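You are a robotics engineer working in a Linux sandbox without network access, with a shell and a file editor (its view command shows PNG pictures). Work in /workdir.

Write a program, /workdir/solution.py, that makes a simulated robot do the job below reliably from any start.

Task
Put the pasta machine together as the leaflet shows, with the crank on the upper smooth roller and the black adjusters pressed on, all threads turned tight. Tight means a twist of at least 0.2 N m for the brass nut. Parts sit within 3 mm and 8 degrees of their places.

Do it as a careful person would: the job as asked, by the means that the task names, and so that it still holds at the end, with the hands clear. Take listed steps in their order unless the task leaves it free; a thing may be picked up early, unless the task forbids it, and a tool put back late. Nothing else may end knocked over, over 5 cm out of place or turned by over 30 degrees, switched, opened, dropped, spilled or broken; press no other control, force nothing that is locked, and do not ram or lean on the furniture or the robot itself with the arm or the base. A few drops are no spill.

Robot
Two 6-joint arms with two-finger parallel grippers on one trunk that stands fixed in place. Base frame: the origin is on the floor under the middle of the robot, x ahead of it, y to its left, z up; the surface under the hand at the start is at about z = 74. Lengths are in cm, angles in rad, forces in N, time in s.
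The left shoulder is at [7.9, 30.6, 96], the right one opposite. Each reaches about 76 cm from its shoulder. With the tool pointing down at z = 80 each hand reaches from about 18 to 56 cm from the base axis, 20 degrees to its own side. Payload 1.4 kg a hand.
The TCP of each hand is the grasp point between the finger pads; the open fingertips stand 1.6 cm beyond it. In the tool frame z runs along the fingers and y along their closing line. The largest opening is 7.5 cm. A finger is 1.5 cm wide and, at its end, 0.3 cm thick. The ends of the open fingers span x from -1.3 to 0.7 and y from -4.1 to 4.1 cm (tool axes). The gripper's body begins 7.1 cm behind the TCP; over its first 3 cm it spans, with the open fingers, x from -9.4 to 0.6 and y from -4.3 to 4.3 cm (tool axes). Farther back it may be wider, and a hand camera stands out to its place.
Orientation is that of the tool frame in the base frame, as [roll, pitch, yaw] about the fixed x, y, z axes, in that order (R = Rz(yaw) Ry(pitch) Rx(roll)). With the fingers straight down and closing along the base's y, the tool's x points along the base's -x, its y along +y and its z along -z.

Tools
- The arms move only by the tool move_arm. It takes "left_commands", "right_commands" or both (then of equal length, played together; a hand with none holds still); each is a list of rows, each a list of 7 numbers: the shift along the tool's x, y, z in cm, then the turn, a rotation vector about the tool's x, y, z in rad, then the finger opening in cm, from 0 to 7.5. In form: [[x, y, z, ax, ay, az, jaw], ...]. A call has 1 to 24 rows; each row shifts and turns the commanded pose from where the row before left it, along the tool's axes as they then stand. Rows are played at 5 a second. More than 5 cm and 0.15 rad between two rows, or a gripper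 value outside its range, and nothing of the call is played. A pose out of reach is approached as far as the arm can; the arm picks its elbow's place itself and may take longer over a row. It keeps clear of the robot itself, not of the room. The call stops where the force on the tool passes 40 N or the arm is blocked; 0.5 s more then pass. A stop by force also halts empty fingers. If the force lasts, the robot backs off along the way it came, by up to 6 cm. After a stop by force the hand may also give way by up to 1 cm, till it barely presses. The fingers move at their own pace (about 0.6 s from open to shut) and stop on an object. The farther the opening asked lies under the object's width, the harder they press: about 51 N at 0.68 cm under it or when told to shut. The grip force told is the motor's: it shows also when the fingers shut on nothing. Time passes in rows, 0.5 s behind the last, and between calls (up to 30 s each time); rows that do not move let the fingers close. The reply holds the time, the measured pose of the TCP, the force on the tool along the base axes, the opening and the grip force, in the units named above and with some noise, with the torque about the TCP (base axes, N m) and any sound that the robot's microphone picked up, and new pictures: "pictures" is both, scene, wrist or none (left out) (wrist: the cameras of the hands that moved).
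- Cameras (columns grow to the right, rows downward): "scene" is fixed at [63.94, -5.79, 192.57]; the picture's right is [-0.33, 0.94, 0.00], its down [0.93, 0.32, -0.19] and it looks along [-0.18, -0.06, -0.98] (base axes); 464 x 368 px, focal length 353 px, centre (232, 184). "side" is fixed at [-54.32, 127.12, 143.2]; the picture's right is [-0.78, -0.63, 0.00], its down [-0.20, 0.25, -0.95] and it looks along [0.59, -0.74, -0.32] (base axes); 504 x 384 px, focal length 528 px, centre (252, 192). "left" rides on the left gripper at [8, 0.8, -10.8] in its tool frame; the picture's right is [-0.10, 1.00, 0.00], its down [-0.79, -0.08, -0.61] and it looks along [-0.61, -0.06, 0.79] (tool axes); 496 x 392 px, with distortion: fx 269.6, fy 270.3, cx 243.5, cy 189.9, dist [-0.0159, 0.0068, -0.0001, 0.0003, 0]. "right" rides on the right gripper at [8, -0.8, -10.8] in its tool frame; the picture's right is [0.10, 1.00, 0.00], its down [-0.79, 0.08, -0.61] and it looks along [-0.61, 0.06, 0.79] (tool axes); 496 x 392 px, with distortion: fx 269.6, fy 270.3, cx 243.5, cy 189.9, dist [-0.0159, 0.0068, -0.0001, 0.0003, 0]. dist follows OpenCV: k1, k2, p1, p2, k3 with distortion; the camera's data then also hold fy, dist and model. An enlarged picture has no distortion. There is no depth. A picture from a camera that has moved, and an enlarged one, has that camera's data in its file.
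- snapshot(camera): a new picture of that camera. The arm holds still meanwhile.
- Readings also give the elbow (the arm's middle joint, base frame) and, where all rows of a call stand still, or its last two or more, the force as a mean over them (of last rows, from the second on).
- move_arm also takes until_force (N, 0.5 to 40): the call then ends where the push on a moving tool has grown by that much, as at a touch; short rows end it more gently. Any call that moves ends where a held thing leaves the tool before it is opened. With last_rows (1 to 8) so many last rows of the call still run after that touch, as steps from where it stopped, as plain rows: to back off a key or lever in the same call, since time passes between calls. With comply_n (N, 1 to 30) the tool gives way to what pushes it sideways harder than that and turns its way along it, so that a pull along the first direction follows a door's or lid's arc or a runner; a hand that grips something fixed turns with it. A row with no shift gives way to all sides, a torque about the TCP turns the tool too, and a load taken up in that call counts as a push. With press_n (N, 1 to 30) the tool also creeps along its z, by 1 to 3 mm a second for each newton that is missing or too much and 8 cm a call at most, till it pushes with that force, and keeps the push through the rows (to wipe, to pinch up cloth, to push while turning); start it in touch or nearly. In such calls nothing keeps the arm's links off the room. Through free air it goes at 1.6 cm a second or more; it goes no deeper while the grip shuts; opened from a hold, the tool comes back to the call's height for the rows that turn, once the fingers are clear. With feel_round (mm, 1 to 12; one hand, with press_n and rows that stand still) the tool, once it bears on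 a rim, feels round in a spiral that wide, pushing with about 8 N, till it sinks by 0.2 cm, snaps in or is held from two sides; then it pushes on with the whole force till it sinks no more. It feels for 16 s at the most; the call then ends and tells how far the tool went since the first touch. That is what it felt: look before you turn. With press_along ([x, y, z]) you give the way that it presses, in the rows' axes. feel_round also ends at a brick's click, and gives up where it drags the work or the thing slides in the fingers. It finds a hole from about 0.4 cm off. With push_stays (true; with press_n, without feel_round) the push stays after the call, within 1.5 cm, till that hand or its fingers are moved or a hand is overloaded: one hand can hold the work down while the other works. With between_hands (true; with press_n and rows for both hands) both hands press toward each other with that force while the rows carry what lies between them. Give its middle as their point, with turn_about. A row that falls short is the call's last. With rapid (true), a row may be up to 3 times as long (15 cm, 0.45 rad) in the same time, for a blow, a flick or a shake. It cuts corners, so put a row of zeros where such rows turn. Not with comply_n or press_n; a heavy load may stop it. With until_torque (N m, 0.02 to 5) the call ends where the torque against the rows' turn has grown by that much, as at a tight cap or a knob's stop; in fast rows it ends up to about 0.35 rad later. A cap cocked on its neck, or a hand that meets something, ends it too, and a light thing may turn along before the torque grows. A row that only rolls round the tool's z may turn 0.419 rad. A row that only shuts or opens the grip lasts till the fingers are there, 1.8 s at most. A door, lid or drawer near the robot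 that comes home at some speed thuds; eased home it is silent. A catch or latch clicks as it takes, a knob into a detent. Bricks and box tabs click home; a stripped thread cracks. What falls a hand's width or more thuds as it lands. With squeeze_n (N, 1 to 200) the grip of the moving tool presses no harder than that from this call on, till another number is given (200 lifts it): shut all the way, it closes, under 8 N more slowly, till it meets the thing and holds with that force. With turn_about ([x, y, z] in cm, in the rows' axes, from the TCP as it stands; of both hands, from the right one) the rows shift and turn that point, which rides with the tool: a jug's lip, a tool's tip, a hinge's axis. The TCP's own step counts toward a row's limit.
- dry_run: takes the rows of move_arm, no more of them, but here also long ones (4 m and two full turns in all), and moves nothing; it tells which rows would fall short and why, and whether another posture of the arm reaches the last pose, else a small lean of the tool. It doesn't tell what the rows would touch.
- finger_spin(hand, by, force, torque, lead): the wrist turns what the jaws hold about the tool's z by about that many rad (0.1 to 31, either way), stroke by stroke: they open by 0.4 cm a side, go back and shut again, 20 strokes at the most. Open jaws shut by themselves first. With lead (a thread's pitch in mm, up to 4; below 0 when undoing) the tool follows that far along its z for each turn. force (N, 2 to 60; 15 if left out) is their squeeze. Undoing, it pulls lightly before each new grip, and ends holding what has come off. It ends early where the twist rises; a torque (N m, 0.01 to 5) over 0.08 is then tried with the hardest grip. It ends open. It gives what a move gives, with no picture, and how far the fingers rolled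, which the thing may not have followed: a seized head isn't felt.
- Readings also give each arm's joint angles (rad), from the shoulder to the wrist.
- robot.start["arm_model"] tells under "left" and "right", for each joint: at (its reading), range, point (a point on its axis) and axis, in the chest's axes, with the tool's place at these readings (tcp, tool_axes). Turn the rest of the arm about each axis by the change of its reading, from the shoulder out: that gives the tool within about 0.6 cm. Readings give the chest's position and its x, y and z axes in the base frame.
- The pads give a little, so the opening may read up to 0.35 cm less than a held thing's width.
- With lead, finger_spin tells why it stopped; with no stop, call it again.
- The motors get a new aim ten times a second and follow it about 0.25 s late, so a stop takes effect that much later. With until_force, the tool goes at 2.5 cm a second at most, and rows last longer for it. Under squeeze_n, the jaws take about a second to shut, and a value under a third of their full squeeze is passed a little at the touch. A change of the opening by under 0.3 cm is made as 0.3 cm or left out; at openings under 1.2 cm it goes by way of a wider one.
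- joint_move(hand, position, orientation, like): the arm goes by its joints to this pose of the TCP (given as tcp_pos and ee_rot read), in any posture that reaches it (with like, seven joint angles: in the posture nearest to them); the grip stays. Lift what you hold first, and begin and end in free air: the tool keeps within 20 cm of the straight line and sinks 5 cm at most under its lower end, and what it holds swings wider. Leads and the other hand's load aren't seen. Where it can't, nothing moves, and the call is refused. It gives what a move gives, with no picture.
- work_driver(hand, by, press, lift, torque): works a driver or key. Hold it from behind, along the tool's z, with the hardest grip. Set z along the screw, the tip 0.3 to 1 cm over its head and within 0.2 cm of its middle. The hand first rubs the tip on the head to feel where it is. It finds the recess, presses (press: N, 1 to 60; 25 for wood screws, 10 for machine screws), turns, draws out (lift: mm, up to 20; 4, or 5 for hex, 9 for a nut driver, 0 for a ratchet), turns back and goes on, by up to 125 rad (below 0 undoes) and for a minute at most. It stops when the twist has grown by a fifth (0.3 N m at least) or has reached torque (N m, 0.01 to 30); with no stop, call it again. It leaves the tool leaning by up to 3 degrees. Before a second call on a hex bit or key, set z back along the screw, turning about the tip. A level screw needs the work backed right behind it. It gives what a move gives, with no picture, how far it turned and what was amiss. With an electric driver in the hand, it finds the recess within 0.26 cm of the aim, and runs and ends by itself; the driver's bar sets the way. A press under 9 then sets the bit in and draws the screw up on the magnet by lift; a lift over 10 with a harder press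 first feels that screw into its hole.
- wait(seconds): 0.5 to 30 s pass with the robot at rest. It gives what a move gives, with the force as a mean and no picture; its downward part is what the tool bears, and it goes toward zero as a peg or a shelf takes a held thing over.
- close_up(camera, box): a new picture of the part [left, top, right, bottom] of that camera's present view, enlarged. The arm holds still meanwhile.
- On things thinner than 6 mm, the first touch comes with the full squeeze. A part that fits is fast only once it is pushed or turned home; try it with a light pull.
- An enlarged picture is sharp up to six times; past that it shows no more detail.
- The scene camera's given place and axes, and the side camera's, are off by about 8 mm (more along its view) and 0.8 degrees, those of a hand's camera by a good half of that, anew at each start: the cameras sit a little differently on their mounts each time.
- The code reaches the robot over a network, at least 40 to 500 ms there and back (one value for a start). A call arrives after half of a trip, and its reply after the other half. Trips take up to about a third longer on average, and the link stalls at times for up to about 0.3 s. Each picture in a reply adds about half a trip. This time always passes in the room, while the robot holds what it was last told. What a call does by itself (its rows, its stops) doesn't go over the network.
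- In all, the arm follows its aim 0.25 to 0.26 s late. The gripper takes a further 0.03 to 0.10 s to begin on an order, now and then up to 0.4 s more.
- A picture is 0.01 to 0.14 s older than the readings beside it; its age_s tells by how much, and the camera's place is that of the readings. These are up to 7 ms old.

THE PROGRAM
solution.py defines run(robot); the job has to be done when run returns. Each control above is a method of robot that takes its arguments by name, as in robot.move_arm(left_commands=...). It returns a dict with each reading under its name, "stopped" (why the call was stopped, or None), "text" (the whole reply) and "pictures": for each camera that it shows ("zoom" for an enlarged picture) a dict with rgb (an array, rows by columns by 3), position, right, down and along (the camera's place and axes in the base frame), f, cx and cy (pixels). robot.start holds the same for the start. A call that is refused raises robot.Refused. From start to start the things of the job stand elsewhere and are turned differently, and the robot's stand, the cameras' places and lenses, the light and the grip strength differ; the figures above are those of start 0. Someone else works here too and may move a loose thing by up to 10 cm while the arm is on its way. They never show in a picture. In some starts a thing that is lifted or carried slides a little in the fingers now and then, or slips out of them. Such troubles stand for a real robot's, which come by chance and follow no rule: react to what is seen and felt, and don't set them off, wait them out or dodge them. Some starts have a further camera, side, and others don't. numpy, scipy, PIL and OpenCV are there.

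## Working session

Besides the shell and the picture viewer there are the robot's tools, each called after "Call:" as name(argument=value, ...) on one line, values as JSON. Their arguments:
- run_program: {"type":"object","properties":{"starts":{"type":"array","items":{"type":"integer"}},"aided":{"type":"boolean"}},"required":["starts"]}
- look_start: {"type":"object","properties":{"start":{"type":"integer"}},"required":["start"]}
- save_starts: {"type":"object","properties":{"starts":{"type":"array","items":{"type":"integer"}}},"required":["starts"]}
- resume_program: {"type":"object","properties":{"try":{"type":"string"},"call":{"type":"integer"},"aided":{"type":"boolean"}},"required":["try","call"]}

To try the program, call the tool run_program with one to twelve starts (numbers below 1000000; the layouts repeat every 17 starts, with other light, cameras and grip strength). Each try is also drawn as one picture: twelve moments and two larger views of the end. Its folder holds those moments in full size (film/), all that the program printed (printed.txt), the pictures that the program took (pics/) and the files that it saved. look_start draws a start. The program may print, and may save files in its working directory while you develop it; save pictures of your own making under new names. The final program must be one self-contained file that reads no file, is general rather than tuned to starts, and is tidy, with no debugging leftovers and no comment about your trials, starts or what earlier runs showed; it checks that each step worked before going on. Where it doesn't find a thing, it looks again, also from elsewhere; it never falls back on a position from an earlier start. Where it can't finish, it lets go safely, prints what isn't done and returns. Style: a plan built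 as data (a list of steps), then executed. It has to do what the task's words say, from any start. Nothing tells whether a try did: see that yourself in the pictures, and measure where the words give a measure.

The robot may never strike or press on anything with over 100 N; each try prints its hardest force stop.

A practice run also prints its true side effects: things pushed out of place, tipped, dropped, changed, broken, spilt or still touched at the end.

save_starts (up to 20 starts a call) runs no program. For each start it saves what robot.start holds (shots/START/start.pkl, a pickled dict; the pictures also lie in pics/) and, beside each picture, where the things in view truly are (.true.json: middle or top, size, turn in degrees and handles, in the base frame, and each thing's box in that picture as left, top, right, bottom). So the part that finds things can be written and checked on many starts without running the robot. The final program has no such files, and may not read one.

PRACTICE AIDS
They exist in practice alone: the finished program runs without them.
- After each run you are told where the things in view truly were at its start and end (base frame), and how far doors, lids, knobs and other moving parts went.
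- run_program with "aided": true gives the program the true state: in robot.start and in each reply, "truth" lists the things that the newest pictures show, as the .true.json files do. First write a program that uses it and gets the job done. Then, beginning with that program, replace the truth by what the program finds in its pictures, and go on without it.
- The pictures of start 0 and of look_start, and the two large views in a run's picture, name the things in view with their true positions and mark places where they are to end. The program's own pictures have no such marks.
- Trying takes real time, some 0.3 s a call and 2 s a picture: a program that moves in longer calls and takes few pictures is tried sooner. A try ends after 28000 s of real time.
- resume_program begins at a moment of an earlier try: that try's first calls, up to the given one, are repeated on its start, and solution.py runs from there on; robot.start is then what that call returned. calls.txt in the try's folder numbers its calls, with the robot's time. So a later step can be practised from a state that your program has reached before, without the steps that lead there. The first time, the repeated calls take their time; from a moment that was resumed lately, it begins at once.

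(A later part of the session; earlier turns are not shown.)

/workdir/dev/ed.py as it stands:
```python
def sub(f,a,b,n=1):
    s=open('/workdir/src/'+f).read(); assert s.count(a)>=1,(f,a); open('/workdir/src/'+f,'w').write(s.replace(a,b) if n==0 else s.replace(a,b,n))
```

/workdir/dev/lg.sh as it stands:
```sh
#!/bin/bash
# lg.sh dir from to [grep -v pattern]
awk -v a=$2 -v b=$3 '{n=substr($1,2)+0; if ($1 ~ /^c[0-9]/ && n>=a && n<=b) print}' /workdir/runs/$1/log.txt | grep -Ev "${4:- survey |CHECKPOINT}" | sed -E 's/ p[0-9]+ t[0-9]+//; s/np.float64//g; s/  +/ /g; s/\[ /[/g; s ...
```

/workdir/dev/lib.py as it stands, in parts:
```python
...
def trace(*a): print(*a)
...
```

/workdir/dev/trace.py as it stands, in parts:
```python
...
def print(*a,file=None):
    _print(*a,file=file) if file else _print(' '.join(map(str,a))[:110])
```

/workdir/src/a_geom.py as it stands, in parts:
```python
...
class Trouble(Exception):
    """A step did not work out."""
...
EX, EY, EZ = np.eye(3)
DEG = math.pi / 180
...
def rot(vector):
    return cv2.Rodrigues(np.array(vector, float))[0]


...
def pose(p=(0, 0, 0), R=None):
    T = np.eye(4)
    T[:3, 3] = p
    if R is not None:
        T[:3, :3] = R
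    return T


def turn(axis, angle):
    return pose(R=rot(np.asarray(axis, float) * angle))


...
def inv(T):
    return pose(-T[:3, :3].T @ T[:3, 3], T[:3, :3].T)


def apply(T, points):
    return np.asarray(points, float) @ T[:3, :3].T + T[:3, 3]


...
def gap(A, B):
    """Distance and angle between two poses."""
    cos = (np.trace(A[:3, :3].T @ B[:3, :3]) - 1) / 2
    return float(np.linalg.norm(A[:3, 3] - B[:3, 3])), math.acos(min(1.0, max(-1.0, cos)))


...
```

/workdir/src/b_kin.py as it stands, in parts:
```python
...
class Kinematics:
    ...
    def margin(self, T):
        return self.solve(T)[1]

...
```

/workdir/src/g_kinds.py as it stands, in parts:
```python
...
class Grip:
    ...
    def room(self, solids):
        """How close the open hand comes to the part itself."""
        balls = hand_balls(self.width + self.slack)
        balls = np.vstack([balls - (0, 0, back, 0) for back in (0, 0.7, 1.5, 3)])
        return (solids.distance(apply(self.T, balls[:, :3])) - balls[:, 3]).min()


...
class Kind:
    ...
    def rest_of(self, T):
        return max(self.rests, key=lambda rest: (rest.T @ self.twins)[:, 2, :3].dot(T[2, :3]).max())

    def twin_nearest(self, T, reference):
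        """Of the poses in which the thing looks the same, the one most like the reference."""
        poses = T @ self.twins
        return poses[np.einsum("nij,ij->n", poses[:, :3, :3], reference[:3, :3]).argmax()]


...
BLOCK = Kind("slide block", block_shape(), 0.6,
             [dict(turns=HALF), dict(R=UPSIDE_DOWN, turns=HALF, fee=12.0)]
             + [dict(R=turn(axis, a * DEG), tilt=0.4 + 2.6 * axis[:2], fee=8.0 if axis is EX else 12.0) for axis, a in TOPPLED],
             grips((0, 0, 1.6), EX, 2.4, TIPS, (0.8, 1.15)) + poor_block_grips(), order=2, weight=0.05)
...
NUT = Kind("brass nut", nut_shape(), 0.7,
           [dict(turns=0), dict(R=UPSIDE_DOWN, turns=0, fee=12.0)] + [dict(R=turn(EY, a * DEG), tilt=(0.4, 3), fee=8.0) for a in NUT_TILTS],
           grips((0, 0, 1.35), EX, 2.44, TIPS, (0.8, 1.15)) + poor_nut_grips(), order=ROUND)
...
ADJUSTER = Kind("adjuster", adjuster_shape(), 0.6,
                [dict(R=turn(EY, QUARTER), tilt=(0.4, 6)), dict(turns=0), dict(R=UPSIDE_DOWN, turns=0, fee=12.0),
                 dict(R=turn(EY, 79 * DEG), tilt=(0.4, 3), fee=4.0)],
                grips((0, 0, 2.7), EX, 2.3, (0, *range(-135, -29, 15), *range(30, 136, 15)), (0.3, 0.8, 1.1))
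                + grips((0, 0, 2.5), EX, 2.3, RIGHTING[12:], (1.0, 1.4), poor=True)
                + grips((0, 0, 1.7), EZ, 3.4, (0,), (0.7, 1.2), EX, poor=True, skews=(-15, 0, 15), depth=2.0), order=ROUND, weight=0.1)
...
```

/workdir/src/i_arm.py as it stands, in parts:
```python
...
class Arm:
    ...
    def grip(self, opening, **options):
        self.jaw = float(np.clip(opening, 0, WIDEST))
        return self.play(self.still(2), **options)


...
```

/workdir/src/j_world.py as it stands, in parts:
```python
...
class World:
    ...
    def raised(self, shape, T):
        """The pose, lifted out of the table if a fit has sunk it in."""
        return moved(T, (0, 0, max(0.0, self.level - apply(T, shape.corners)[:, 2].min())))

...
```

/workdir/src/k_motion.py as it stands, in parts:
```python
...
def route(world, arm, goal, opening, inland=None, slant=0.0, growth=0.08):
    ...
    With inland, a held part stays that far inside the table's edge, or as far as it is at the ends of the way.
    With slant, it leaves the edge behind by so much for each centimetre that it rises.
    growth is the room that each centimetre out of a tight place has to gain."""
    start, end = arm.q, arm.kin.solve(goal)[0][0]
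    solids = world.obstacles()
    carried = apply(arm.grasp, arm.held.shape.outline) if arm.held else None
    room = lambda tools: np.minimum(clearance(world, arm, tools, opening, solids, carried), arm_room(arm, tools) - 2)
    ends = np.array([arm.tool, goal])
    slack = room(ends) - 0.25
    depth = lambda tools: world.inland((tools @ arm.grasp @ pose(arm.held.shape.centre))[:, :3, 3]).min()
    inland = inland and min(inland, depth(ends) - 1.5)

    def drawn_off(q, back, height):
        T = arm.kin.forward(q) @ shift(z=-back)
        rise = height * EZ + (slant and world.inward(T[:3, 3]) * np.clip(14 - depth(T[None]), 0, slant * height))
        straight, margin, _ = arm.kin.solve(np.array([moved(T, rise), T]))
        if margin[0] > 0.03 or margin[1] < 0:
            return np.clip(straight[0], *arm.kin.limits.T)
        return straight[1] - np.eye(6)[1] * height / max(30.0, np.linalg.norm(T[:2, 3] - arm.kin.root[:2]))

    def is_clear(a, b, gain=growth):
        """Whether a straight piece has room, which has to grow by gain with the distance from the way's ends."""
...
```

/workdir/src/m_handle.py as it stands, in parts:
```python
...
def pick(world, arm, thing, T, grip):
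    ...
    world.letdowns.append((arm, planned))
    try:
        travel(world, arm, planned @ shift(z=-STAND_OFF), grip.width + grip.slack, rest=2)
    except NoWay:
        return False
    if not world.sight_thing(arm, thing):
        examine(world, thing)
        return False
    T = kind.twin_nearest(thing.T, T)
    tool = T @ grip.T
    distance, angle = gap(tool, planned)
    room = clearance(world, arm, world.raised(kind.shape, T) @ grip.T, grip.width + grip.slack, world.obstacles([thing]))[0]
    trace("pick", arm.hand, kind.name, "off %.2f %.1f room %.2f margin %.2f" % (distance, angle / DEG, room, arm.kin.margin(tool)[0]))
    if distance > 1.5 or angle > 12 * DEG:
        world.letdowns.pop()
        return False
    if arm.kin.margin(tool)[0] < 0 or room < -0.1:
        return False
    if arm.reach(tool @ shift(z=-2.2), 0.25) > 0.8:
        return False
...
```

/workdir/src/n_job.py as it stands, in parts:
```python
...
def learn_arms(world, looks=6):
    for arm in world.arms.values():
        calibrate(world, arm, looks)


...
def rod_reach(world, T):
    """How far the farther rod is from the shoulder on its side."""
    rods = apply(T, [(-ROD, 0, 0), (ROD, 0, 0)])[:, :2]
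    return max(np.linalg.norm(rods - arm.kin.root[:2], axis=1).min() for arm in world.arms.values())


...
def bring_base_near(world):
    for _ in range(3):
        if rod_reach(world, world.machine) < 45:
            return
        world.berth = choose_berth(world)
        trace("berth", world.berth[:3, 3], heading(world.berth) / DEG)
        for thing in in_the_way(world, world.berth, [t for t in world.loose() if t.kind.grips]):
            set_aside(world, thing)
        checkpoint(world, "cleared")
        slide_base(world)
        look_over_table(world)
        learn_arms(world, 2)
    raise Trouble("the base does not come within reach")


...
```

View /tmp/m.jpg

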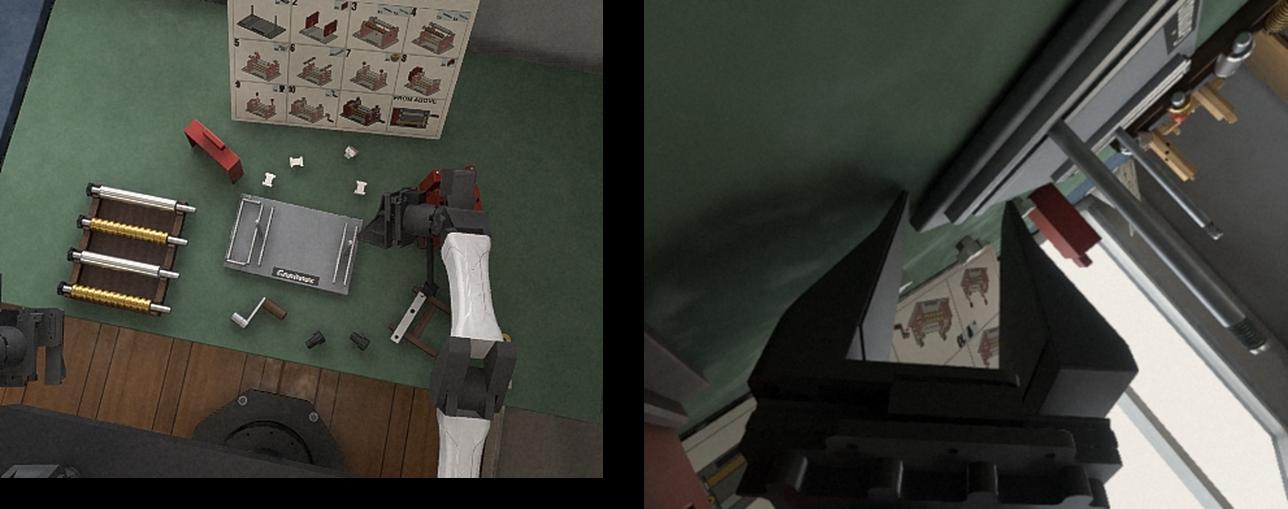

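```bash
cd /workdir; sed -n 140,383p src/j_world.py; bash dev/lg.sh 062_start65 0 60 "sight |rivals" | grep -i "block" | tail -8
```

```text
        return mask > 0

    def work_area(self, view, far=82):
        mask = np.zeros(view.size[::-1], np.uint8)
        corners = [(x, y, self.level) for x, y in ((16, -67), (far, -67), (far, 67), (16, 67))]
        return cv2.fillConvexPoly(mask, view.project(corners).astype(np.int32), 1) > 0

    def overview(self):
        """The work area from the scene camera, put together from enlarged tiles."""
        whole = self.robot.snapshot(camera="scene")["pictures"]["scene"]
        view = self.expected_view()
        tile = (view.size * min(1.0, view.scale(np.array([50, 0, self.level])) / 11)).astype(int)
        y, x = np.nonzero(self.work_area(view))
        cover = lambda v, n, limit: np.linspace(v.min(), max(v.min(), v.max() - n), math.ceil((np.ptp(v) + 1) / (n - 2))).clip(0, limit - n).astype(int)
        tiles = [self.robot.close_up(camera="scene", box=[int(v) for v in (left, top, left + tile[0], top + tile[1])])["pictures"]["zoom"]
                 for top in cover(y, tile[1], view.size[1]) for left in cover(x[(y >= top) & (y < top + tile[1])], tile[0], view.size[0])]
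        return add_paints(View(stitch(whole, tiles), view.T), self.level)

    def table_top(self, view):
        """Marks the pixels of the table that neither the arms nor the leaflet cover; notes the table's outline and the leaflet."""
        scale = view.scale(np.array([50, 0, self.level])) / 4
        small = lambda image: cv2.resize(image.astype(np.uint8), None, fx=0.25, fy=0.25, interpolation=cv2.INTER_AREA)
        disc = lambda cm: cv2.getStructuringElement(cv2.MORPH_ELLIPSE, (2 * round(cm * scale / 2) + 1,) * 2)
        hull = lambda mask: cv2.convexHull(np.argwhere(mask)[:, ::-1] * 4 + 2)
        filled = lambda corners: cv2.fillConvexPoly(np.zeros(view.size[::-1], np.uint8), corners, 1)
        arms = self.arm_mask(view, [(arm, arm.tool) for arm in self.arms.values()])
        labels, _ = ndimage.label(cv2.erode(small(view.paints[TABLE]), disc(1)) > 200)
        sizes = np.bincount(labels.ravel())[1:]
        corners = hull(np.isin(labels, 1 + np.flatnonzero(sizes > 0.01 * sizes.max())))
        top, around = (cv2.dilate(filled(corners), np.ones((int(cm * 8 * scale),) * 2)) > 0 for cm in (0.4, 1.75))
        paper = cv2.morphologyEx(small(view.paints[STEEL] * (around & ~arms)), cv2.MORPH_OPEN, disc(0.5)) > 128
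        paper = ndimage.binary_fill_holes(cv2.morphologyEx(paper.astype(np.uint8), cv2.MORPH_CLOSE, disc(1)))
        labels, count = ndimage.label(cv2.morphologyEx(paper.astype(np.uint8), cv2.MORPH_OPEN, disc(5)))
        beyond = ~small(self.work_area(view, 78)).astype(bool) | (ndimage.binary_erosion(np.ones_like(paper), iterations=3) == 0)
        sheet = np.isin(labels, [k for k in range(1, count + 1) if beyond[labels == k].any()])
        if self.outline is None:
            self.outline = view.on_level(corners[:, 0], self.level)[:, :2].astype(np.float32)
        if sheet.any():
            top &= cv2.dilate(filled(hull(sheet)), np.ones((int(4 * scale),) * 2)) == 0
            self.fixtures[1:] = [leaflet_at(view.on_level(hull(sheet)[:, 0], self.level))]
        return top & ~arms & self.work_area(view)

    def survey(self):
        """Looks over the whole table for the machine and for all loose things."""
        view = self.overview()
        record_view(view)
        allowed = self.table_top(view)
        if not (self.has_machine and self.sight_machine(None, view)):
            self.find_machine(view, allowed)
        if self.fallen and self.orderly is not None:
            view.changed = changes(view, self.orderly)
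        known, others = self.loose(), self.built()
        self.things = [t for t in self.things if t not in known]
        others += [(arm.held.shape, arm.tool @ arm.grasp) for arm in self.arms.values() if arm.held]
        erase(view, others)
        for kind, count in KIT.items():
            count -= sum(t.kind is kind for t in self.things)
            beneath = self.built() + [(t.shape, t.T) for t in known if t.kind is not kind]
            things = self.look_for(view, kind, count, others, allowed, beneath) if count else []
            for thing in [t for t in known if t.kind is kind]:
                anew = next((t for t in things if np.linalg.norm(t.centre - thing.centre) < 2), None)
                if anew is None:
                    thing.score = min(thing.score, 0.45 if view.marks(allowed, thing.centre) else 0.61)
                    things.append(thing)
                elif thing.score > 0.6 and not thing.fell:
                    anew.fell = False
                    if kind.rest_of(anew.T) is not kind.rest_of(thing.T) and np.linalg.norm(anew.centre - thing.centre) < 0.8:
                        things[things.index(anew)] = thing
            things = sorted(things, key=lambda t: -t.score)[:count]
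            trace("survey", kind.name, [(t.centre.round(1).tolist(), round(heading(t.T) / DEG), round(t.score, 2)) for t in things])
            self.things += things
            others += [(t.shape, t.T) for t in things]
            erase(view, [(t.shape, t.T) for t in things if t.score > 0.6])
        if self.orderly is None or not (self.unfound() or any(t.fell for t in self.loose())):
            self.orderly = likeness(view)

    def look_for(self, view, kind, count, others, allowed, beneath):
        """Things of a kind in a picture: first as they usually lie, then in every way that they can, fallen ones on other things too."""
        found = []
        for every_rest in (False, True)[:len(kind.rests) + (kind in self.fallen)]:
            if sum(s.score > 0.6 for s in found) < count or kind in self.fallen:
                relief = Relief(self.level, beneath * (every_rest and kind in self.fallen))
                more = search(view, kind, relief, others, count + 1, allowed, self.on_table, every_rest)
                more = [s for s in more if s.score > 0.6 or kind in self.fallen or not (every_rest and kind.rest_of(s.T).fee)]
                found = sorted(found + more, key=lambda s: -s.score)
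        things = []
        for sighting in found:
            near = lambda centre: np.linalg.norm(sighting.centre - centre) < 1.5
            if not any(near(t.centre) for t in things) and (sighting.score > 0.7 or not any(near(c) for k, c in self.refuted if k is kind)):
                things.append(Thing(sighting))
                things[-1].cov = sighting.cov + kind.rest_of(sighting.T).spread(sighting.T, 0.35, 1.0)
                things[-1].fell = kind in self.fallen
        return things

    def screens(self, arm):
        """The fingers and the leaflet, which hide things from a hand's camera."""
        return [(hand_shape(arm.width), arm.tool)] + self.fixtures[1:]

    def scan(self, arm, kind, point):
        """Looks for a part round a point with a hand's camera; tells whether one was found."""
        corners = point + np.array([(-12, -12, 0), (12, -12, 0), (12, 12, 0), (-12, 12, 0)])
        view = add_paints(self.close_up(arm, corners), self.level, white=0.1)
        if self.shows_machine(arm, arm.tool[None])[0]:
            self.sight_machine(arm, view)
        doubtful, screens = self.loose(kind), self.screens(arm)
        others, view.changed = self.placed(doubtful), np.True_
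        erase(view, others)
        allowed = view.mask([(Shape().block(*zip(corners.min(0), corners.max(0) + (0, 0, 1))).finish(), np.eye(4))]) & ~view.mask(screens)
        found = self.look_for(view, kind, 1, others + screens, allowed, others)
        found = [t for t in found if t.score > 0.62 and view.inside(view.project(t.centre[None]), 10)[0]][:1]
        trace("scan", kind.name, point, [(t.centre, t.score) for t in found])
        snap("scan", view, [Body(t.shape, t.T) for t in found])
        if found:
            self.things = [t for t in self.things if t not in doubtful] + found
        return bool(found)

    def find_machine(self, view, allowed):
        found = search(view, BASE, Relief(self.level), [], 1, allowed, self.on_table)
        if not found:
            raise Trouble("the machine's base is not in sight")
        self.calibration.machine = pose((*found[0].T[:2, 3], self.level), rot(EZ * heading(found[0].T)))
        self.calibration.loosen(3, 6)
        self.has_machine = True
        self.sight_machine(None, view)

    def riders(self, arm, camera):
        """The hand and what it holds, as bodies that ride with its camera."""
        bodies = [Body(hand_shape(arm.width), inv(arm.mount), camera, matched=False)]
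        return bodies + ([Body(arm.held.shape, arm.hold, camera, matched=False)] if arm.held else [])

    def fit_machine(self, arm, view, calibration):
        """Fits the machine into a picture and corrects a calibration by it; gives the support, or 0 if it is not seen well."""
        view.T = self.expected_view(arm).T
        rows = calibration.hand_rows(arm.hand, arm.kin, arm.q, arm.torque, view.T) if arm else calibration.scene_rows(view.T)
        camera = Unknown(view.T, calibration.expect(rows))
        doubtful = [t for t in self.things if t.seat is not None and not t.proven]
        marks = [Body(shape, T, matched=shape in LANDMARKS) for shape, T in self.built(doubtful)]
        hiding = [Body(t.shape, t.T, matched=False) for t in self.loose() if t.shape.radius > 6]
        hiding += [Body(t.shape, self.machine @ t.seat, matched=False) for t in doubtful]
        hiding += self.riders(arm, camera) if arm else [Body(s, T, matched=False) for hand in self.arms.values() for s, T in hand.solids()]
        support, seen = align(view, camera, marks, hiding)
        strain = camera.strain
        trace("sight", arm and arm.hand, "support %.2f seen %d strain %.1f" % (support, seen, strain), camera.offset[:3], camera.offset[3:] / DEG)
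        record("sight", arm and (arm.hand, arm.read, arm.torque), inv(self.machine) @ camera.T, camera.cov, support)
        snap("machine", view, marks + hiding)
        calibration.absorb(rows, camera)
        return support * (seen > 80 and support > (0.48 if strain < 12 else 0.6) and strain < 80), seen

    def sight_machine(self, arm, view):
        """Corrects the calibration by a picture of the machine, more freely if that fits far better; tells whether it was seen."""
        if arm:
            self.calibration.move_on(arm.hand, arm.q)
        better = copy.deepcopy(self.calibration)
        support, seen = self.fit_machine(arm, view, better)
        if support < 0.76:
            freer = copy.deepcopy(self.calibration)
            if arm:
                freer.unsettle(arm.hand)
            else:
                freer.loosen(2.5, 7)
            other, _ = self.fit_machine(arm, view, freer)
            if other > support + 0.04 + 12 / max(seen, 1) * bool(support):
                better, support = freer, other
        if support:
            before = self.expected_view().T
            self.calibration.adopt(better)
            for thing in self.loose() if arm else ():
                thing.T = self.expected_view().T @ inv(before) @ thing.T
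        view.T = self.expected_view(arm).T
        return bool(support)

    def sight_thing(self, arm, thing):
        """Fits a loose thing afresh into a hand's picture; tells whether it is still about where it was."""
        kind, shape = thing.kind, thing.shape
        relief = Relief(self.level, self.placed([thing]) * thing.fell)
        level = float(np.median(relief.under(shape, thing.T)[1]))
        view = add_paints(self.close_up(arm, apply(thing.T, shape.corners), 3.0), self.level, white=0.1)
        others = self.placed([thing]) + [(hand_shape(arm.width), arm.tool)]
        if thing.score > 0.6 and Solids(others).hidden(view.T[:3, 3], apply(thing.T, shape.spots)).mean() > 0.8:
            return True
        grazing = view.grazes(thing.centre)
        cov = thing.cov + spread((0.35, 0.35, 0.2 + 0.2 * grazing), (0.4, 0.4, 3.0)) + spread(0.2, (3, 3, 0)) * thing.fell
        sunk = lambda s: relief.sunk(shape, moved(s.T, 0.5 * grazing * EZ))
        former_lead = lambda s: thing.lead * (s.T[:3, 0] @ thing.T[:3, 0])
        rating = lambda s: s.score * (0.6 + 0.4 * s.paint) - 0.2 * sunk(s) + 0.25 * former_lead(s)
        best, rivals = judge(view, kind, thing.T, cov, others, True), []
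        if kind.rest_of(thing.T).turns > 4:
            best = max(best, judge(view, kind, reversed_pose(best.T, best.centre), cov, others, True), key=rating)
        wobbly = thing.fell or shape.radius < 2.5 and kind.rest_of(thing.T).fee > 0
        if best.score < kind.sure or wobbly:
            for rest in enumerate(kind.rests):
                rivals += [judge_resting(view, kind, T, relief, others, 1.0, 6.0, spread(0.2, 0.4), True)
                           for _, _, T in sweep(view, kind, [rest], thing.centre, level, 2.5)[:2 + (len(kind.rests) == 1)]]
        rivals = [s for s in rivals if not grazing or np.linalg.norm(s.centre - thing.centre) < 2.5]
        trace("rivals", [(round(rating(s), 2), round(s.paint, 2), round(sunk(s), 2), kind.rests.index(kind.rest_of(s.T))) for s in [best] + rivals])
        rival = max(rivals, key=rating, default=best)
        best = rival if rating(rival) > rating(best) + (0.02 if wobbly else 0.1) else best
        if sunk(best) and not grazing:
            ray = best.centre - view.T[:3, 3]
            best = judge(view, kind, moved(best.T, ray / ray[2] * (sunk(best) + 0.3)), spread((0.4, 0.4, 0.08), (0.4, 0.4, 3.0)), others, True)
        trace("thing", kind.name, "score %.2f" % best.score, best.centre - thing.centre, "turn %.1f" % (gap(kind.twin_nearest(best.T, thing.T), thing.T)[1] / DEG), best.centre)
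        snap(kind.name, view, [Body(shape, best.T)] + [Body(s, T, matched=False) for s, T in others])
        if best.score < kind.sure - 0.15 * (np.linalg.norm(best.centre - thing.centre) < (3.5 if thing.score > 0.6 else 1.5)):
            return False
        thing.lead = former_lead(best) + best.lead
        thing.T = self.flip_to_pin(view, thing, best.T, others) if kind is BAR else best.T
        thing.cov, thing.score = best.cov, max(thing.score, best.score)
        return True

    def flip_to_pin(self, view, bar, T, others):
        """The flip of a bar's fitted pose that all looks for its pin so far speak for."""
        poses = T @ FLIPS
        former = int(np.argmin([gap(P, bar.T)[1] for P in poses]))
        votes = bar.pin[np.arange(4) ^ former] * (gap(poses[former], bar.T)[1] < 0.7) + pin_evidence(view, T, others) + (0.04, 0, 0, 0)
        for k, P in enumerate(poses):
            votes[k] -= max(0.0, self.level - 0.45 - apply(P, PIN.corners)[:, 2].min()) + 0.3 * (P[2, 2] < -0.7 and BAR not in self.fallen)
        bar.pin = votes[np.arange(4) ^ votes.argmax()]
        trace("pin", votes)
        return poses[votes.argmax()]

    def sight_held(self, arm, view, poses, cov, pivot):
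        """Fits the held thing into its hand's picture, starting from likely poses; gives the best fit."""
        shape = arm.held.shape
        part = view.crop(apply(poses[0], shape.centre), 1.6 * shape.radius + 1.5, 45.0)
        others = [(hand_shape(arm.width), arm.tool)] + self.built()
        best = max((locate(part, shape, T, cov, pivot, others) for T in poses), key=lambda body: body.support)
        trace("held", arm.held.kind.name, "support %.2f seen %d" % (best.support, best.seen), arm.tool[:3, :3].T @ best.where.offset[:3], arm.tool[:3, :3].T @ best.where.offset[3:] / DEG, "width", arm.width)
        snap("held", part, [best] + [Body(s, T, matched=False) for s, T in others])
        return best


LANDMARKS = (BASE.shape, FRAME.shape, BAR.shape)


def leaflet_at(outline):
    """The leaflet as a board that leans back from the near edge of its outline on the table's plane."""
    sides = [(a, b) for a, b in zip(outline, np.roll(outline, -1, 0)) if abs(b[1] - a[1]) > 2 * abs(b[0] - a[0])]
    weigh = lambda side: abs(side[1][1] - side[0][1]) * (max(side[0][0], side[1][0]) < outline[:, 0].min() + 10)
    a, b = sorted(max(sides, key=weigh), key=lambda p: p[1]) if sides else (outline[0], outline[0] + EY)
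    T = pose(a, rot(EZ * math.atan2(a[0] - b[0], b[1] - a[1])))
    local = apply(inv(T), outline)
    near = local[local[:, 0] < 2.5]
    board = Shape().block((0, 6), (near[:, 1].min() - 1, near[:, 1].max() + 1), (-3, 32)).finish()
    return board, T @ shift(local[:, 0].min() - 0.3) @ turn(EY, 20 * DEG)
c15 survey slide block [([66.3, 1.3, 75.0], 103, (.87)), ([37.6, -12.6, 75.0], 165, (.87)), ([33.3, -12.5, 75.0], 1, (.86)), ([76.5, 29.4, 75.0], 139, (.84))]
```

```bash
cd /workdir/dev; python3 - <<'E'
from ed import sub
sub('g_kinds.py','''    def twin_nearest(self, T, reference):''','''    def levelled(self, T):
        """The pose of a small part without the slight tilt that a fit leaves."""
        ups = (self.rest_of(T).T @ self.twins)[:, 2, :3] @ T[:3, :3].T
        tilt, centre = np.cross(ups[ups[:, 2].argmax()], EZ), pose(apply(T, self.shape.centre))
        return centre @ pose(R=rot(tilt)) @ inv(centre) @ T if self.shape.radius < 2.5 and np.linalg.norm(tilt) < 2.5 * DEG else T

    def twin_nearest(self, T, reference):''')
sub('l_plan.py','world.raised(kind.shape, T) @','world.raised(kind.shape, kind.levelled(T)) @')
sub('m_handle.py','''    T = kind.twin_nearest(thing.T, T)
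    tool = T @ grip.T''','''    T = kind.levelled(kind.twin_nearest(thing.T, T))
    tool = T @ grip.T''')
sub('k_motion.py','''    slack = room(ends) - 0.25
''','''    slack = room(ends) - 0.25
    if slack[1] < -0.5 or arm.kin.margin(goal)[0] < 0:
        trace("POOR: GOAL", slack[1] + 0.25, arm.kin.margin(goal)[0])
    if slack[1] < -1.25 or arm.kin.margin(goal)[0] < -0.15:
        return None
''')
sub('n_job.py','''    for _ in range(3):
        if rod_reach(world, world.machine) < 45:
            return
        world.berth''','''    slides = 0
    while rod_reach(world, world.machine) >= 45:
        if (slides := slides + 1) > 3:
            raise Trouble("the base does not come within reach")
        world.berth''')
sub('n_job.py','''        learn_arms(world, 2)
    raise Trouble("the base does not come within reach")
''','''        learn_arms(world, 2)
''')
E
grep -n "^def pose" -A6 ../src/a_geom.py; cd ..; python3 dev/build.py dev/trace.py; cd dev; python3 - <<'E'
from lib import *
for k in (BLOCK,NUT,ADJUSTER):
    print(k.name,k.shape.radius)
    for r in k.rests:
        T=pose((50,3,74),rot(np.array([.01,-.02,0])))@turn(EZ,1.0)@r.T; L=k.levelled(T); print(round(gap(L,pose((50,3,74))@turn(EZ,1.0)@r.T)[1]/DEG,2),end=' ')
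    print()
E
```

```text
38:def pose(p=(0, 0, 0), R=None):
39-    T = np.eye(4)
40-    T[:3, 3] = p
41-    if R is not None:
42-        T[:3, :3] = R
43-    return T
44-
slide block 1.8282505298782221
0.0 0.0 0.0 0.0 0.0 0.0 
brass nut 1.5462535367784935
0.0 0.0 0.0 0.0 
adjuster 2.0524375751773793
0.0 0.0 0.0 0.0 
```

Call:
run_program(starts=[166,167,135,120,121,122])

```text
start 166: the program ran to its end; ended at 2134 s after 1083 calls; force stops 0; side effects: none; picture: runs/064_start166/film.png
truly, at the start (base frame, cm): machine base middle [54.6, 2.0, 80.6], turned -92.0 degrees; smooth roller middle [43.8, 32.3, 76.6], turned -90.0 degrees; ribbed roller middle [50.3, 32.3, 76.6], turned -90.0 degrees; smooth roller middle [56.8, 32.2, 76.6], turned -90.0 degrees; ribbed roller middle [37.3, 32.3, 76.6], turned -90.0 degrees; slide block middle [65.9, 9.2, 75.0], turned 172.0 degrees; slide block middle [70.5, 4.7, 75.0], turned -74.0 degrees; side frame middle [65.0, -22.4, 79.9], turned -73.0 degrees; top bar middle [46.1, -22.3, 76.3], turned -112.0 degrees; slide block middle [73.2, -5.1, 75.0], turned 149.0 degrees; slide block middle [67.8, -8.7, 75.0], turned 178.0 degrees; side frame middle [67.1, -29.1, 79.9], turned -73.0 degrees; top bar middle [36.0, -36.0, 75.1], turned 4.0 degrees; gear guard middle [68.3, 20.3, 79.4], turned 149.0 degrees; crank handle middle [39.6, 5.6, 75.0], turned -114.0 degrees; brass nut middle [49.9, -35.5, 74.9], turned -47.0 degrees
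truly, at the end (base frame, cm): machine base middle [43.3, 3.0, 80.6], turned -94.0 degrees; smooth roller middle [46.7, 0.5, 79.5], turned -94.0 degrees; ribbed roller middle [39.7, 0.7, 82.1], turned -94.0 degrees; smooth roller middle [46.7, 0.5, 82.1], turned -94.0 degrees; ribbed roller middle [39.6, 1.0, 79.5], turned -94.0 degrees; slide block middle [40.4, 9.8, 83.6], turned -94.0 degrees; side frame middle [43.8, 9.5, 80.3], turned -94.0 degrees; top bar middle [43.8, 9.5, 85.8], turned -94.0 degrees; slide block middle [39.1, -6.9, 83.6], turned 86.0 degrees; slide block middle [46.1, -7.3, 83.6], turned -94.0 degrees; side frame middle [42.6, -7.1, 80.3], turned -94.0 degrees; top bar middle [42.6, -7.1, 85.8], turned -94.0 degrees; gear guard middle [44.1, 12.4, 80.6], turned -94.0 degrees; crank handle middle [45.8, -12.0, 79.2], turned -94.0 degrees; brass nut middle [43.8, 9.5, 86.9], turned 141.0 degrees; gap adjuster middle [47.3, 9.3, 87.6], turned 110.0 degrees
bring the base within reach: the crank slipped out of the fingers
the pasta machine is put together

start 167: the program ran to its end; ended at 1887 s after 975 calls; force stops 0; side effects: none; picture: runs/064_start167/film.png
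truly, at the start (base frame, cm): machine base middle [55.4, 6.3, 80.6], turned -89.0 degrees; smooth roller middle [45.7, 34.1, 76.6], turned -74.0 degrees; ribbed roller middle [51.9, 35.9, 76.6], turned -74.0 degrees; smooth roller middle [68.4, 43.5, 75.3], turned -83.0 degrees; ribbed roller middle [39.5, 32.2, 76.6], turned -74.0 degrees; slide block middle [67.3, 0.7, 75.0], turned 104.0 degrees; slide block middle [38.5, -13.2, 75.0], turned 165.0 degrees; side frame middle [56.3, -24.2, 79.9], turned -69.0 degrees; top bar middle [38.4, -26.6, 76.1], turned -136.0 degrees; slide block middle [77.4, 28.9, 75.0], turned 139.0 degrees; slide block middle [34.2, -13.1, 75.0], turned -180.0 degrees; side frame middle [58.8, -30.7, 79.9], turned -69.0 degrees; top bar middle [39.2, -44.0, 75.1], turned -164.0 degrees; gear guard middle [70.5, 17.0, 79.4], turned -26.0 degrees; crank handle middle [42.4, -2.1, 75.0], turned -90.0 degrees; brass nut middle [71.1, -25.3, 74.9], turned -180.0 degrees
truly, at the end (base frame, cm): machine base middle [42.2, 4.0, 80.6], turned -91.0 degrees; smooth roller middle [45.7, 1.5, 79.5], turned -91.0 degrees; ribbed roller middle [38.7, 1.8, 79.5], turned -90.0 degrees; smooth roller middle [45.7, 1.8, 82.1], turned -90.0 degrees; ribbed roller middle [38.7, 1.7, 82.1], turned -90.0 degrees; slide block middle [38.7, 10.6, 83.6], turned 89.0 degrees; slide block middle [45.6, -6.1, 83.6], turned 89.0 degrees; side frame middle [42.2, 10.5, 80.3], turned -91.0 degrees; top bar middle [42.1, -6.1, 85.8], turned -91.0 degrees; slide block middle [38.6, -6.1, 83.6], turned 90.0 degrees; slide block middle [45.7, 10.5, 83.6], turned -90.0 degrees; side frame middle [42.1, -6.1, 80.3], turned -91.0 degrees; top bar middle [42.2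, 10.5, 85.8], turned -91.0 degrees; gear guard middle [42.2, 13.5, 80.6], turned -90.0 degrees; crank handle middle [45.4, -10.8, 79.2], turned -91.0 degrees; brass nut middle [42.1, -6.1, 86.9], turned -27.0 degrees
gather the far parts: the slide block is not where it was
the pasta machine is put together

start 135: the program ran to its end; ended at 2583 s after 1479 calls; force stops 0; side effects: none; picture: runs/064_start135/film.png
truly, at the start (base frame, cm): machine base middle [55.3, 7.3, 80.6], turned -88.0 degrees; smooth roller middle [44.9, 35.9, 76.6], turned -91.0 degrees; ribbed roller middle [63.2, 45.6, 75.3], turned 95.0 degrees; smooth roller middle [57.9, 35.8, 76.6], turned -91.0 degrees; ribbed roller middle [38.4, 36.0, 76.6], turned -91.0 degrees; slide block middle [40.6, 21.2, 75.0], turned -160.0 degrees; slide block middle [52.5, 24.0, 75.0], turned 91.0 degrees; side frame middle [68.0, -17.5, 79.9], turned -89.0 degrees; top bar middle [57.3, -34.5, 75.1], turned 39.0 degrees; slide block middle [36.2, 17.1, 75.0], turned 91.0 degrees; slide block middle [39.9, -2.8, 75.0], turned 99.0 degrees; side frame middle [68.1, -24.5, 79.9], turned -89.0 degrees; top bar middle [34.8, -22.3, 75.1], turned -7.0 degrees; gear guard middle [71.0, 7.9, 79.4], turned -12.0 degrees; crank handle middle [39.2, 6.8, 75.0], turned -89.0 degrees; brass nut middle [60.6, -11.1, 74.9], turned 31.0 degrees
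truly, at the end (base frame, cm): machine base middle [42.1, -0.9, 80.6], turned -94.0 degrees; smooth roller middle [45.5, -3.4, 79.5], turned -94.0 degrees; ribbed roller middle [38.5, -3.1, 82.1], turned -94.0 degrees; smooth roller middle [45.5, -3.3, 82.1], turned -94.0 degrees; ribbed roller middle [38.5, -2.9, 79.5], turned -94.0 degrees; slide block middle [38.0, -10.7, 83.6], turned -94.0 degrees; slide block middle [46.1, 5.4, 83.6], turned 86.0 degrees; side frame middle [42.6, 5.6, 80.3], turned -94.0 degrees; top bar middle [41.4, -11.0, 85.8], turned -94.0 degrees; slide block middle [39.2, 5.9, 83.6], turned 86.0 degrees; slide block middle [45.0, -11.2, 83.6], turned 86.0 degrees; side frame middle [41.5, -11.0, 80.3], turned -94.0 degrees; top bar middle [42.6, 5.6, 85.8], turned -94.0 degrees; gear guard middle [42.8, 8.6, 80.6], turned -94.0 degrees; crank handle middle [44.6, -15.8, 79.2], turned -94.0 degrees; brass nut middle [42.6, 5.6, 86.9], turned -158.0 degrees
fit the side frame at the crank end: the side frame at the crank end does not go in
fit the side frame at the crank end: the side frame at the crank end does not go in
fit the lower smooth roller: the smooth roller slipped out of the fingers
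the crank has left the fingers
fit the crank: the crank slipped out of the fingers
settle the crank: the crank does not stay on its axle
the pasta machine is put together

start 120: the program ran to its end; ended at 2602 s after 1337 calls; force stops 1, the hardest at 40 N; side effects: none; picture: runs/064_start120/film.png
truly, at the start (base frame, cm): machine base middle [59.0, 14.0, 80.6], turned -81.0 degrees; smooth roller middle [39.7, 46.3, 76.6], turned -103.0 degrees; ribbed roller middle [46.1, 44.9, 76.6], turned -103.0 degrees; smooth roller middle [59.0, 50.1, 75.5], turned 36.0 degrees; ribbed roller middle [33.4, 47.7, 76.6], turned -103.0 degrees; slide block middle [44.7, 12.1, 75.0], turned -59.0 degrees; slide block middle [40.6, 20.9, 75.0], turned -87.0 degrees; side frame middle [54.7, -14.0, 79.9], turned -90.0 degrees; top bar middle [34.2, -12.9, 76.3], turned -110.0 degrees; slide block middle [30.7, 14.4, 75.0], turned 76.0 degrees; slide block middle [45.5, -6.3, 75.0], turned 95.0 degrees; side frame middle [54.7, -21.0, 79.9], turned -90.0 degrees; top bar middle [65.7, -6.5, 75.1], turned -80.0 degrees; gear guard middle [65.7, 33.8, 79.4], turned -101.0 degrees; crank handle middle [41.7, 3.8, 75.0], turned -78.0 degrees; brass nut middle [61.6, -28.5, 74.9], turned -106.0 degrees
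truly, at the end (base frame, cm): machine base middle [42.1, 5.3, 80.6], turned -101.0 degrees; smooth roller middle [45.7, 2.2, 83.5], turned -106.0 degrees; ribbed roller middle [38.2, 3.8, 79.5], turned -101.0 degrees; smooth roller middle [45.0, 2.2, 79.5], turned -102.0 degrees; ribbed roller middle [38.3, 3.6, 82.1], turned -101.0 degrees; slide block middle [38.6, 28.4, 75.0], turned -60.0 degrees; slide block middle [45.8, 30.0, 75.0], turned -150.0 degrees; side frame middle [43.4, 11.7, 80.3], turned -101.0 degrees; top bar middle [34.2, -12.9, 76.3], turned -110.0 degrees; slide block middle [30.7, 14.4, 75.0], turned 76.0 degrees; slide block middle [46.8, 11.0, 81.0], turned -101.0 degrees; side frame middle [40.1, -4.6, 80.3], turned -102.0 degrees; top bar middle [65.7, -6.5, 75.1], turned -80.0 degrees; gear guard middle [65.7, 33.8, 79.4], turned -101.0 degrees; crank handle middle [42.9, -37.4, 75.0], turned -151.0 degrees; brass nut middle [61.6, -28.5, 74.9], turned -106.0 degrees
the lower ribbed roller has left the fingers
fit the lower ribbed roller: the ribbed roller slipped out of the fingers
fit the upper ribbed roller: the ribbed roller is not where it was
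the rear slide block at the guard end has left the fingers
fit the rear slide block at the guard end: the slide block slipped out of the fingers
fit the rear slide block at the guard end: the slide block is not where it was
fit the rear slide block at the guard end: the slide block is not where it was
fit the rear slide block at the guard end: the rear slide block at the guard end is not in its place
fit the rear slide block at the guard end: the rear slide block at the guard end does not go in
fit the rear slide block at the guard end: the rear slide block at the guard end does not go in
fit the rear slide block at the guard end: the rear slide block at the guard end does not go in
fit the rear slide block at the guard end: the rear slide block at the guard end does not go in
not done: fit the rear slide block at the guard end; fit the rear slide block at the crank end; fit the front

start 121: the program ran to its end; ended at 1896 s after 857 calls; force stops 0; side effects: none; picture: runs/064_start121/film.png
truly, at the start (base frame, cm): machine base middle [45.5, 2.8, 80.6], turned -90.0 degrees; smooth roller middle [35.2, 31.5, 76.6], turned -90.0 degrees; ribbed roller middle [41.7, 31.5, 76.6], turned -90.0 degrees; smooth roller middle [48.2, 31.5, 76.6], turned -90.0 degrees; ribbed roller middle [28.7, 31.5, 76.6], turned -90.0 degrees; slide block middle [33.7, 13.7, 75.0], turned -24.0 degrees; slide block middle [27.6, 16.7, 75.0], turned 135.0 degrees; side frame middle [58.3, -24.1, 79.9], turned -115.0 degrees; top bar middle [29.6, -15.5, 75.1], turned -116.0 degrees; slide block middle [32.9, 7.6, 75.0], turned 166.0 degrees; slide block middle [41.1, -12.7, 75.0], turned -22.0 degrees; side frame middle [55.3, -30.5, 79.9], turned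 -115.0 degrees; top bar middle [38.1, -38.4, 75.1], turned -19.0 degrees; gear guard middle [58.0, 26.8, 79.4], turned -10.0 degrees; crank handle middle [29.5, -2.8, 75.0], turned -91.0 degrees; brass nut middle [58.1, 4.0, 74.9], turned 162.0 degrees
truly, at the end (base frame, cm): machine base middle [43.6, 2.5, 80.6], turned -95.0 degrees; smooth roller middle [47.0, 0.0, 79.5], turned -95.0 degrees; ribbed roller middle [40.0, 0.4, 82.1], turned -95.0 degrees; smooth roller middle [46.9, 0.0, 82.1], turned -95.0 degrees; ribbed roller middle [39.9, 0.4, 79.5], turned -95.0 degrees; slide block middle [47.6, 8.8, 83.6], turned 85.0 degrees; slide block middle [46.3, -7.8, 83.6], turned 85.0 degrees; side frame middle [44.1, 9.0, 80.3], turned -95.0 degrees; top bar middle [44.1, 9.0, 85.8], turned -95.0 degrees; slide block middle [40.7, 9.3, 83.6], turned -95.0 degrees; slide block middle [39.4, -7.3, 83.6], turned -95.0 degrees; side frame middle [42.8, -7.6, 80.3], turned -95.0 degrees; top bar middle [42.8, -7.6, 85.8], turned -95.0 degrees; gear guard middle [44.5, 12.0, 80.6], turned -95.0 degrees; crank handle middle [45.8, -12.5, 79.2], turned -95.0 degrees; brass nut middle [42.8, -7.6, 86.9], turned -174.0 degrees
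the pasta machine is put together

start 122: the program ran to its end; ended at 1665 s after 875 calls; force stops 0; side effects: none; picture: runs/064_start122/film.png
truly, at the start (base frame, cm): machine base middle [57.3, 5.9, 80.6], turned -92.0 degrees; smooth roller middle [44.0, 38.6, 76.6], turned -85.0 degrees; ribbed roller middle [50.5, 39.1, 76.6], turned -85.0 degrees; smooth roller middle [63.4, 46.7, 75.5], turned 43.0 degrees; ribbed roller middle [37.5, 38.0, 76.6], turned -85.0 degrees; slide block middle [40.6, 24.5, 75.0], turned -6.0 degrees; slide block middle [45.8, 10.5, 75.0], turned -22.0 degrees; side frame middle [60.2, -20.1, 79.9], turned -93.0 degrees; top bar middle [43.3, -20.8, 76.3], turned -88.0 degrees; slide block middle [44.4, -9.0, 75.0], turned 2.0 degrees; slide block middle [44.4, 19.4, 75.0], turned -94.0 degrees; side frame middle [59.9, -27.0, 79.9], turned -93.0 degrees; top bar middle [41.9, -26.8, 76.3], turned -103.0 degrees; gear guard middle [66.6, 26.5, 79.4], turned 119.0 degrees; crank handle middle [40.8, 1.5, 75.0], turned -90.0 degrees; brass nut middle [56.2, -12.5, 74.9], turned -134.0 degrees
truly, at the end (base frame, cm): machine base middle [44.0, 1.8, 80.6], turned -93.0 degrees; smooth roller middle [47.5, -0.6, 79.5], turned -93.0 degrees; ribbed roller middle [40.4, -0.3, 79.5], turned -93.0 degrees; smooth roller middle [47.4, -0.6, 82.1], turned -93.0 degrees; ribbed roller middle [40.4, -0.3, 82.1], turned -93.0 degrees; slide block middle [41.0, 8.5, 83.6], turned 87.0 degrees; slide block middle [40.0, -8.0, 83.6], turned 87.0 degrees; side frame middle [43.4, -8.2, 80.3], turned -93.0 degrees; top bar middle [43.4, -8.3, 85.8], turned -94.0 degrees; slide block middle [47.9, 8.2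, 83.6], turned -93.0 degrees; slide block middle [46.9, -8.4, 83.6], turned -93.0 degrees; side frame middle [44.4, 8.3, 80.3], turned -93.0 degrees; top bar middle [44.4, 8.3, 85.8], turned -93.0 degrees; gear guard middle [44.6, 11.2, 80.6], turned -93.0 degrees; crank handle middle [46.8, -13.1, 79.2], turned -94.0 degrees; brass nut middle [44.4, 8.3, 86.9], turned -140.0 degrees
the pasta machine is put together
```

```bash
cd /workdir; grep -E "TROUBLE|LOST|DROP|TEXT|POOR|STEP" runs/064_start120/log.txt | cut -c1-190 | tail -50; grep -h "POOR: GOAL" runs/064_*/log.txt | cut -c1-100 | head -20
```

```text
c0 p0 t0 STEP find the parts
c17 p13 t9 STEP learn the errors of the arms
c46 p25 t91 STEP bring the base within reach
c181 p59 t350 STEP gather the far parts
c181 p59 t350 STEP fit the side frame at the crank end
c210 p65 t406 STEP fit the side frame at the guard end
c239 p72 t457 STEP fit the lower smooth roller
c262 p76 t504 STEP fit the lower ribbed roller
c272 p78 t529 TEXT ['stopped in row 16 (left hand): the held thing left the tool; the commanded pose is now the measured one'] None
c273 p78 t531 LOST ribbed roller [44.    5.88 95.01]
c273 p78 t531 TROUBLE the ribbed roller slipped out of the fingers 
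c292 p91 t545 STEP fit the lower ribbed roller
c314 p95 t603 STEP fit the upper smooth roller
c372 p109 t705 STEP fit the upper ribbed roller
c377 p111 t716 TROUBLE the ribbed roller is not where it was 
c394 p124 t729 STEP fit the upper ribbed roller
c450 p135 t862 STEP fit the rear slide block at the guard end
c460 p137 t887 TEXT ['heard: thud', 'stopped in row 9 (right hand): the held thing left the tool; the commanded pose is now the measured one'] 'thud'
c461 p137 t889 LOST slide block [ 49.24 -11.72  88.17]
c461 p137 t889 TROUBLE the slide block slipped out of the fingers 
c479 p150 t900 STEP fit the rear slide block at the guard end
c486 p152 t939 TROUBLE the slide block is not where it was 
c512 p169 t988 STEP fit the rear slide block at the guard end
c518 p171 t1012 TROUBLE the slide block is not where it was 
c544 p188 t1062 STEP fit the rear slide block at the guard end
c616 p205 t1210 TROUBLE the rear slide block at the guard end is not in its place 
c673 p248 t1289 STEP fit the rear slide block at the guard end
c786 p265 t1540 TROUBLE the rear slide block at the guard end does not go in 
c850 p309 t1638 STEP fit the rear slide block at the guard end
c920 p321 t1797 TEXT ['stopped in row 12 (left hand): the force on the tool passed its limit at 40 N (the readings are from after the stop); the commanded pose is now the measured one'] None
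c961 p325 t1882 TROUBLE the rear slide block at the guard end does not go in 
c1026 p369 t1977 STEP fit the rear slide block at the guard end
c1146 p386 t2234 TROUBLE the rear slide block at the guard end does not go in 
c1210 p430 t2330 STEP fit the rear slide block at the guard end
c1327 p446 t2584 TROUBLE the rear slide block at the guard end does not go in 
```

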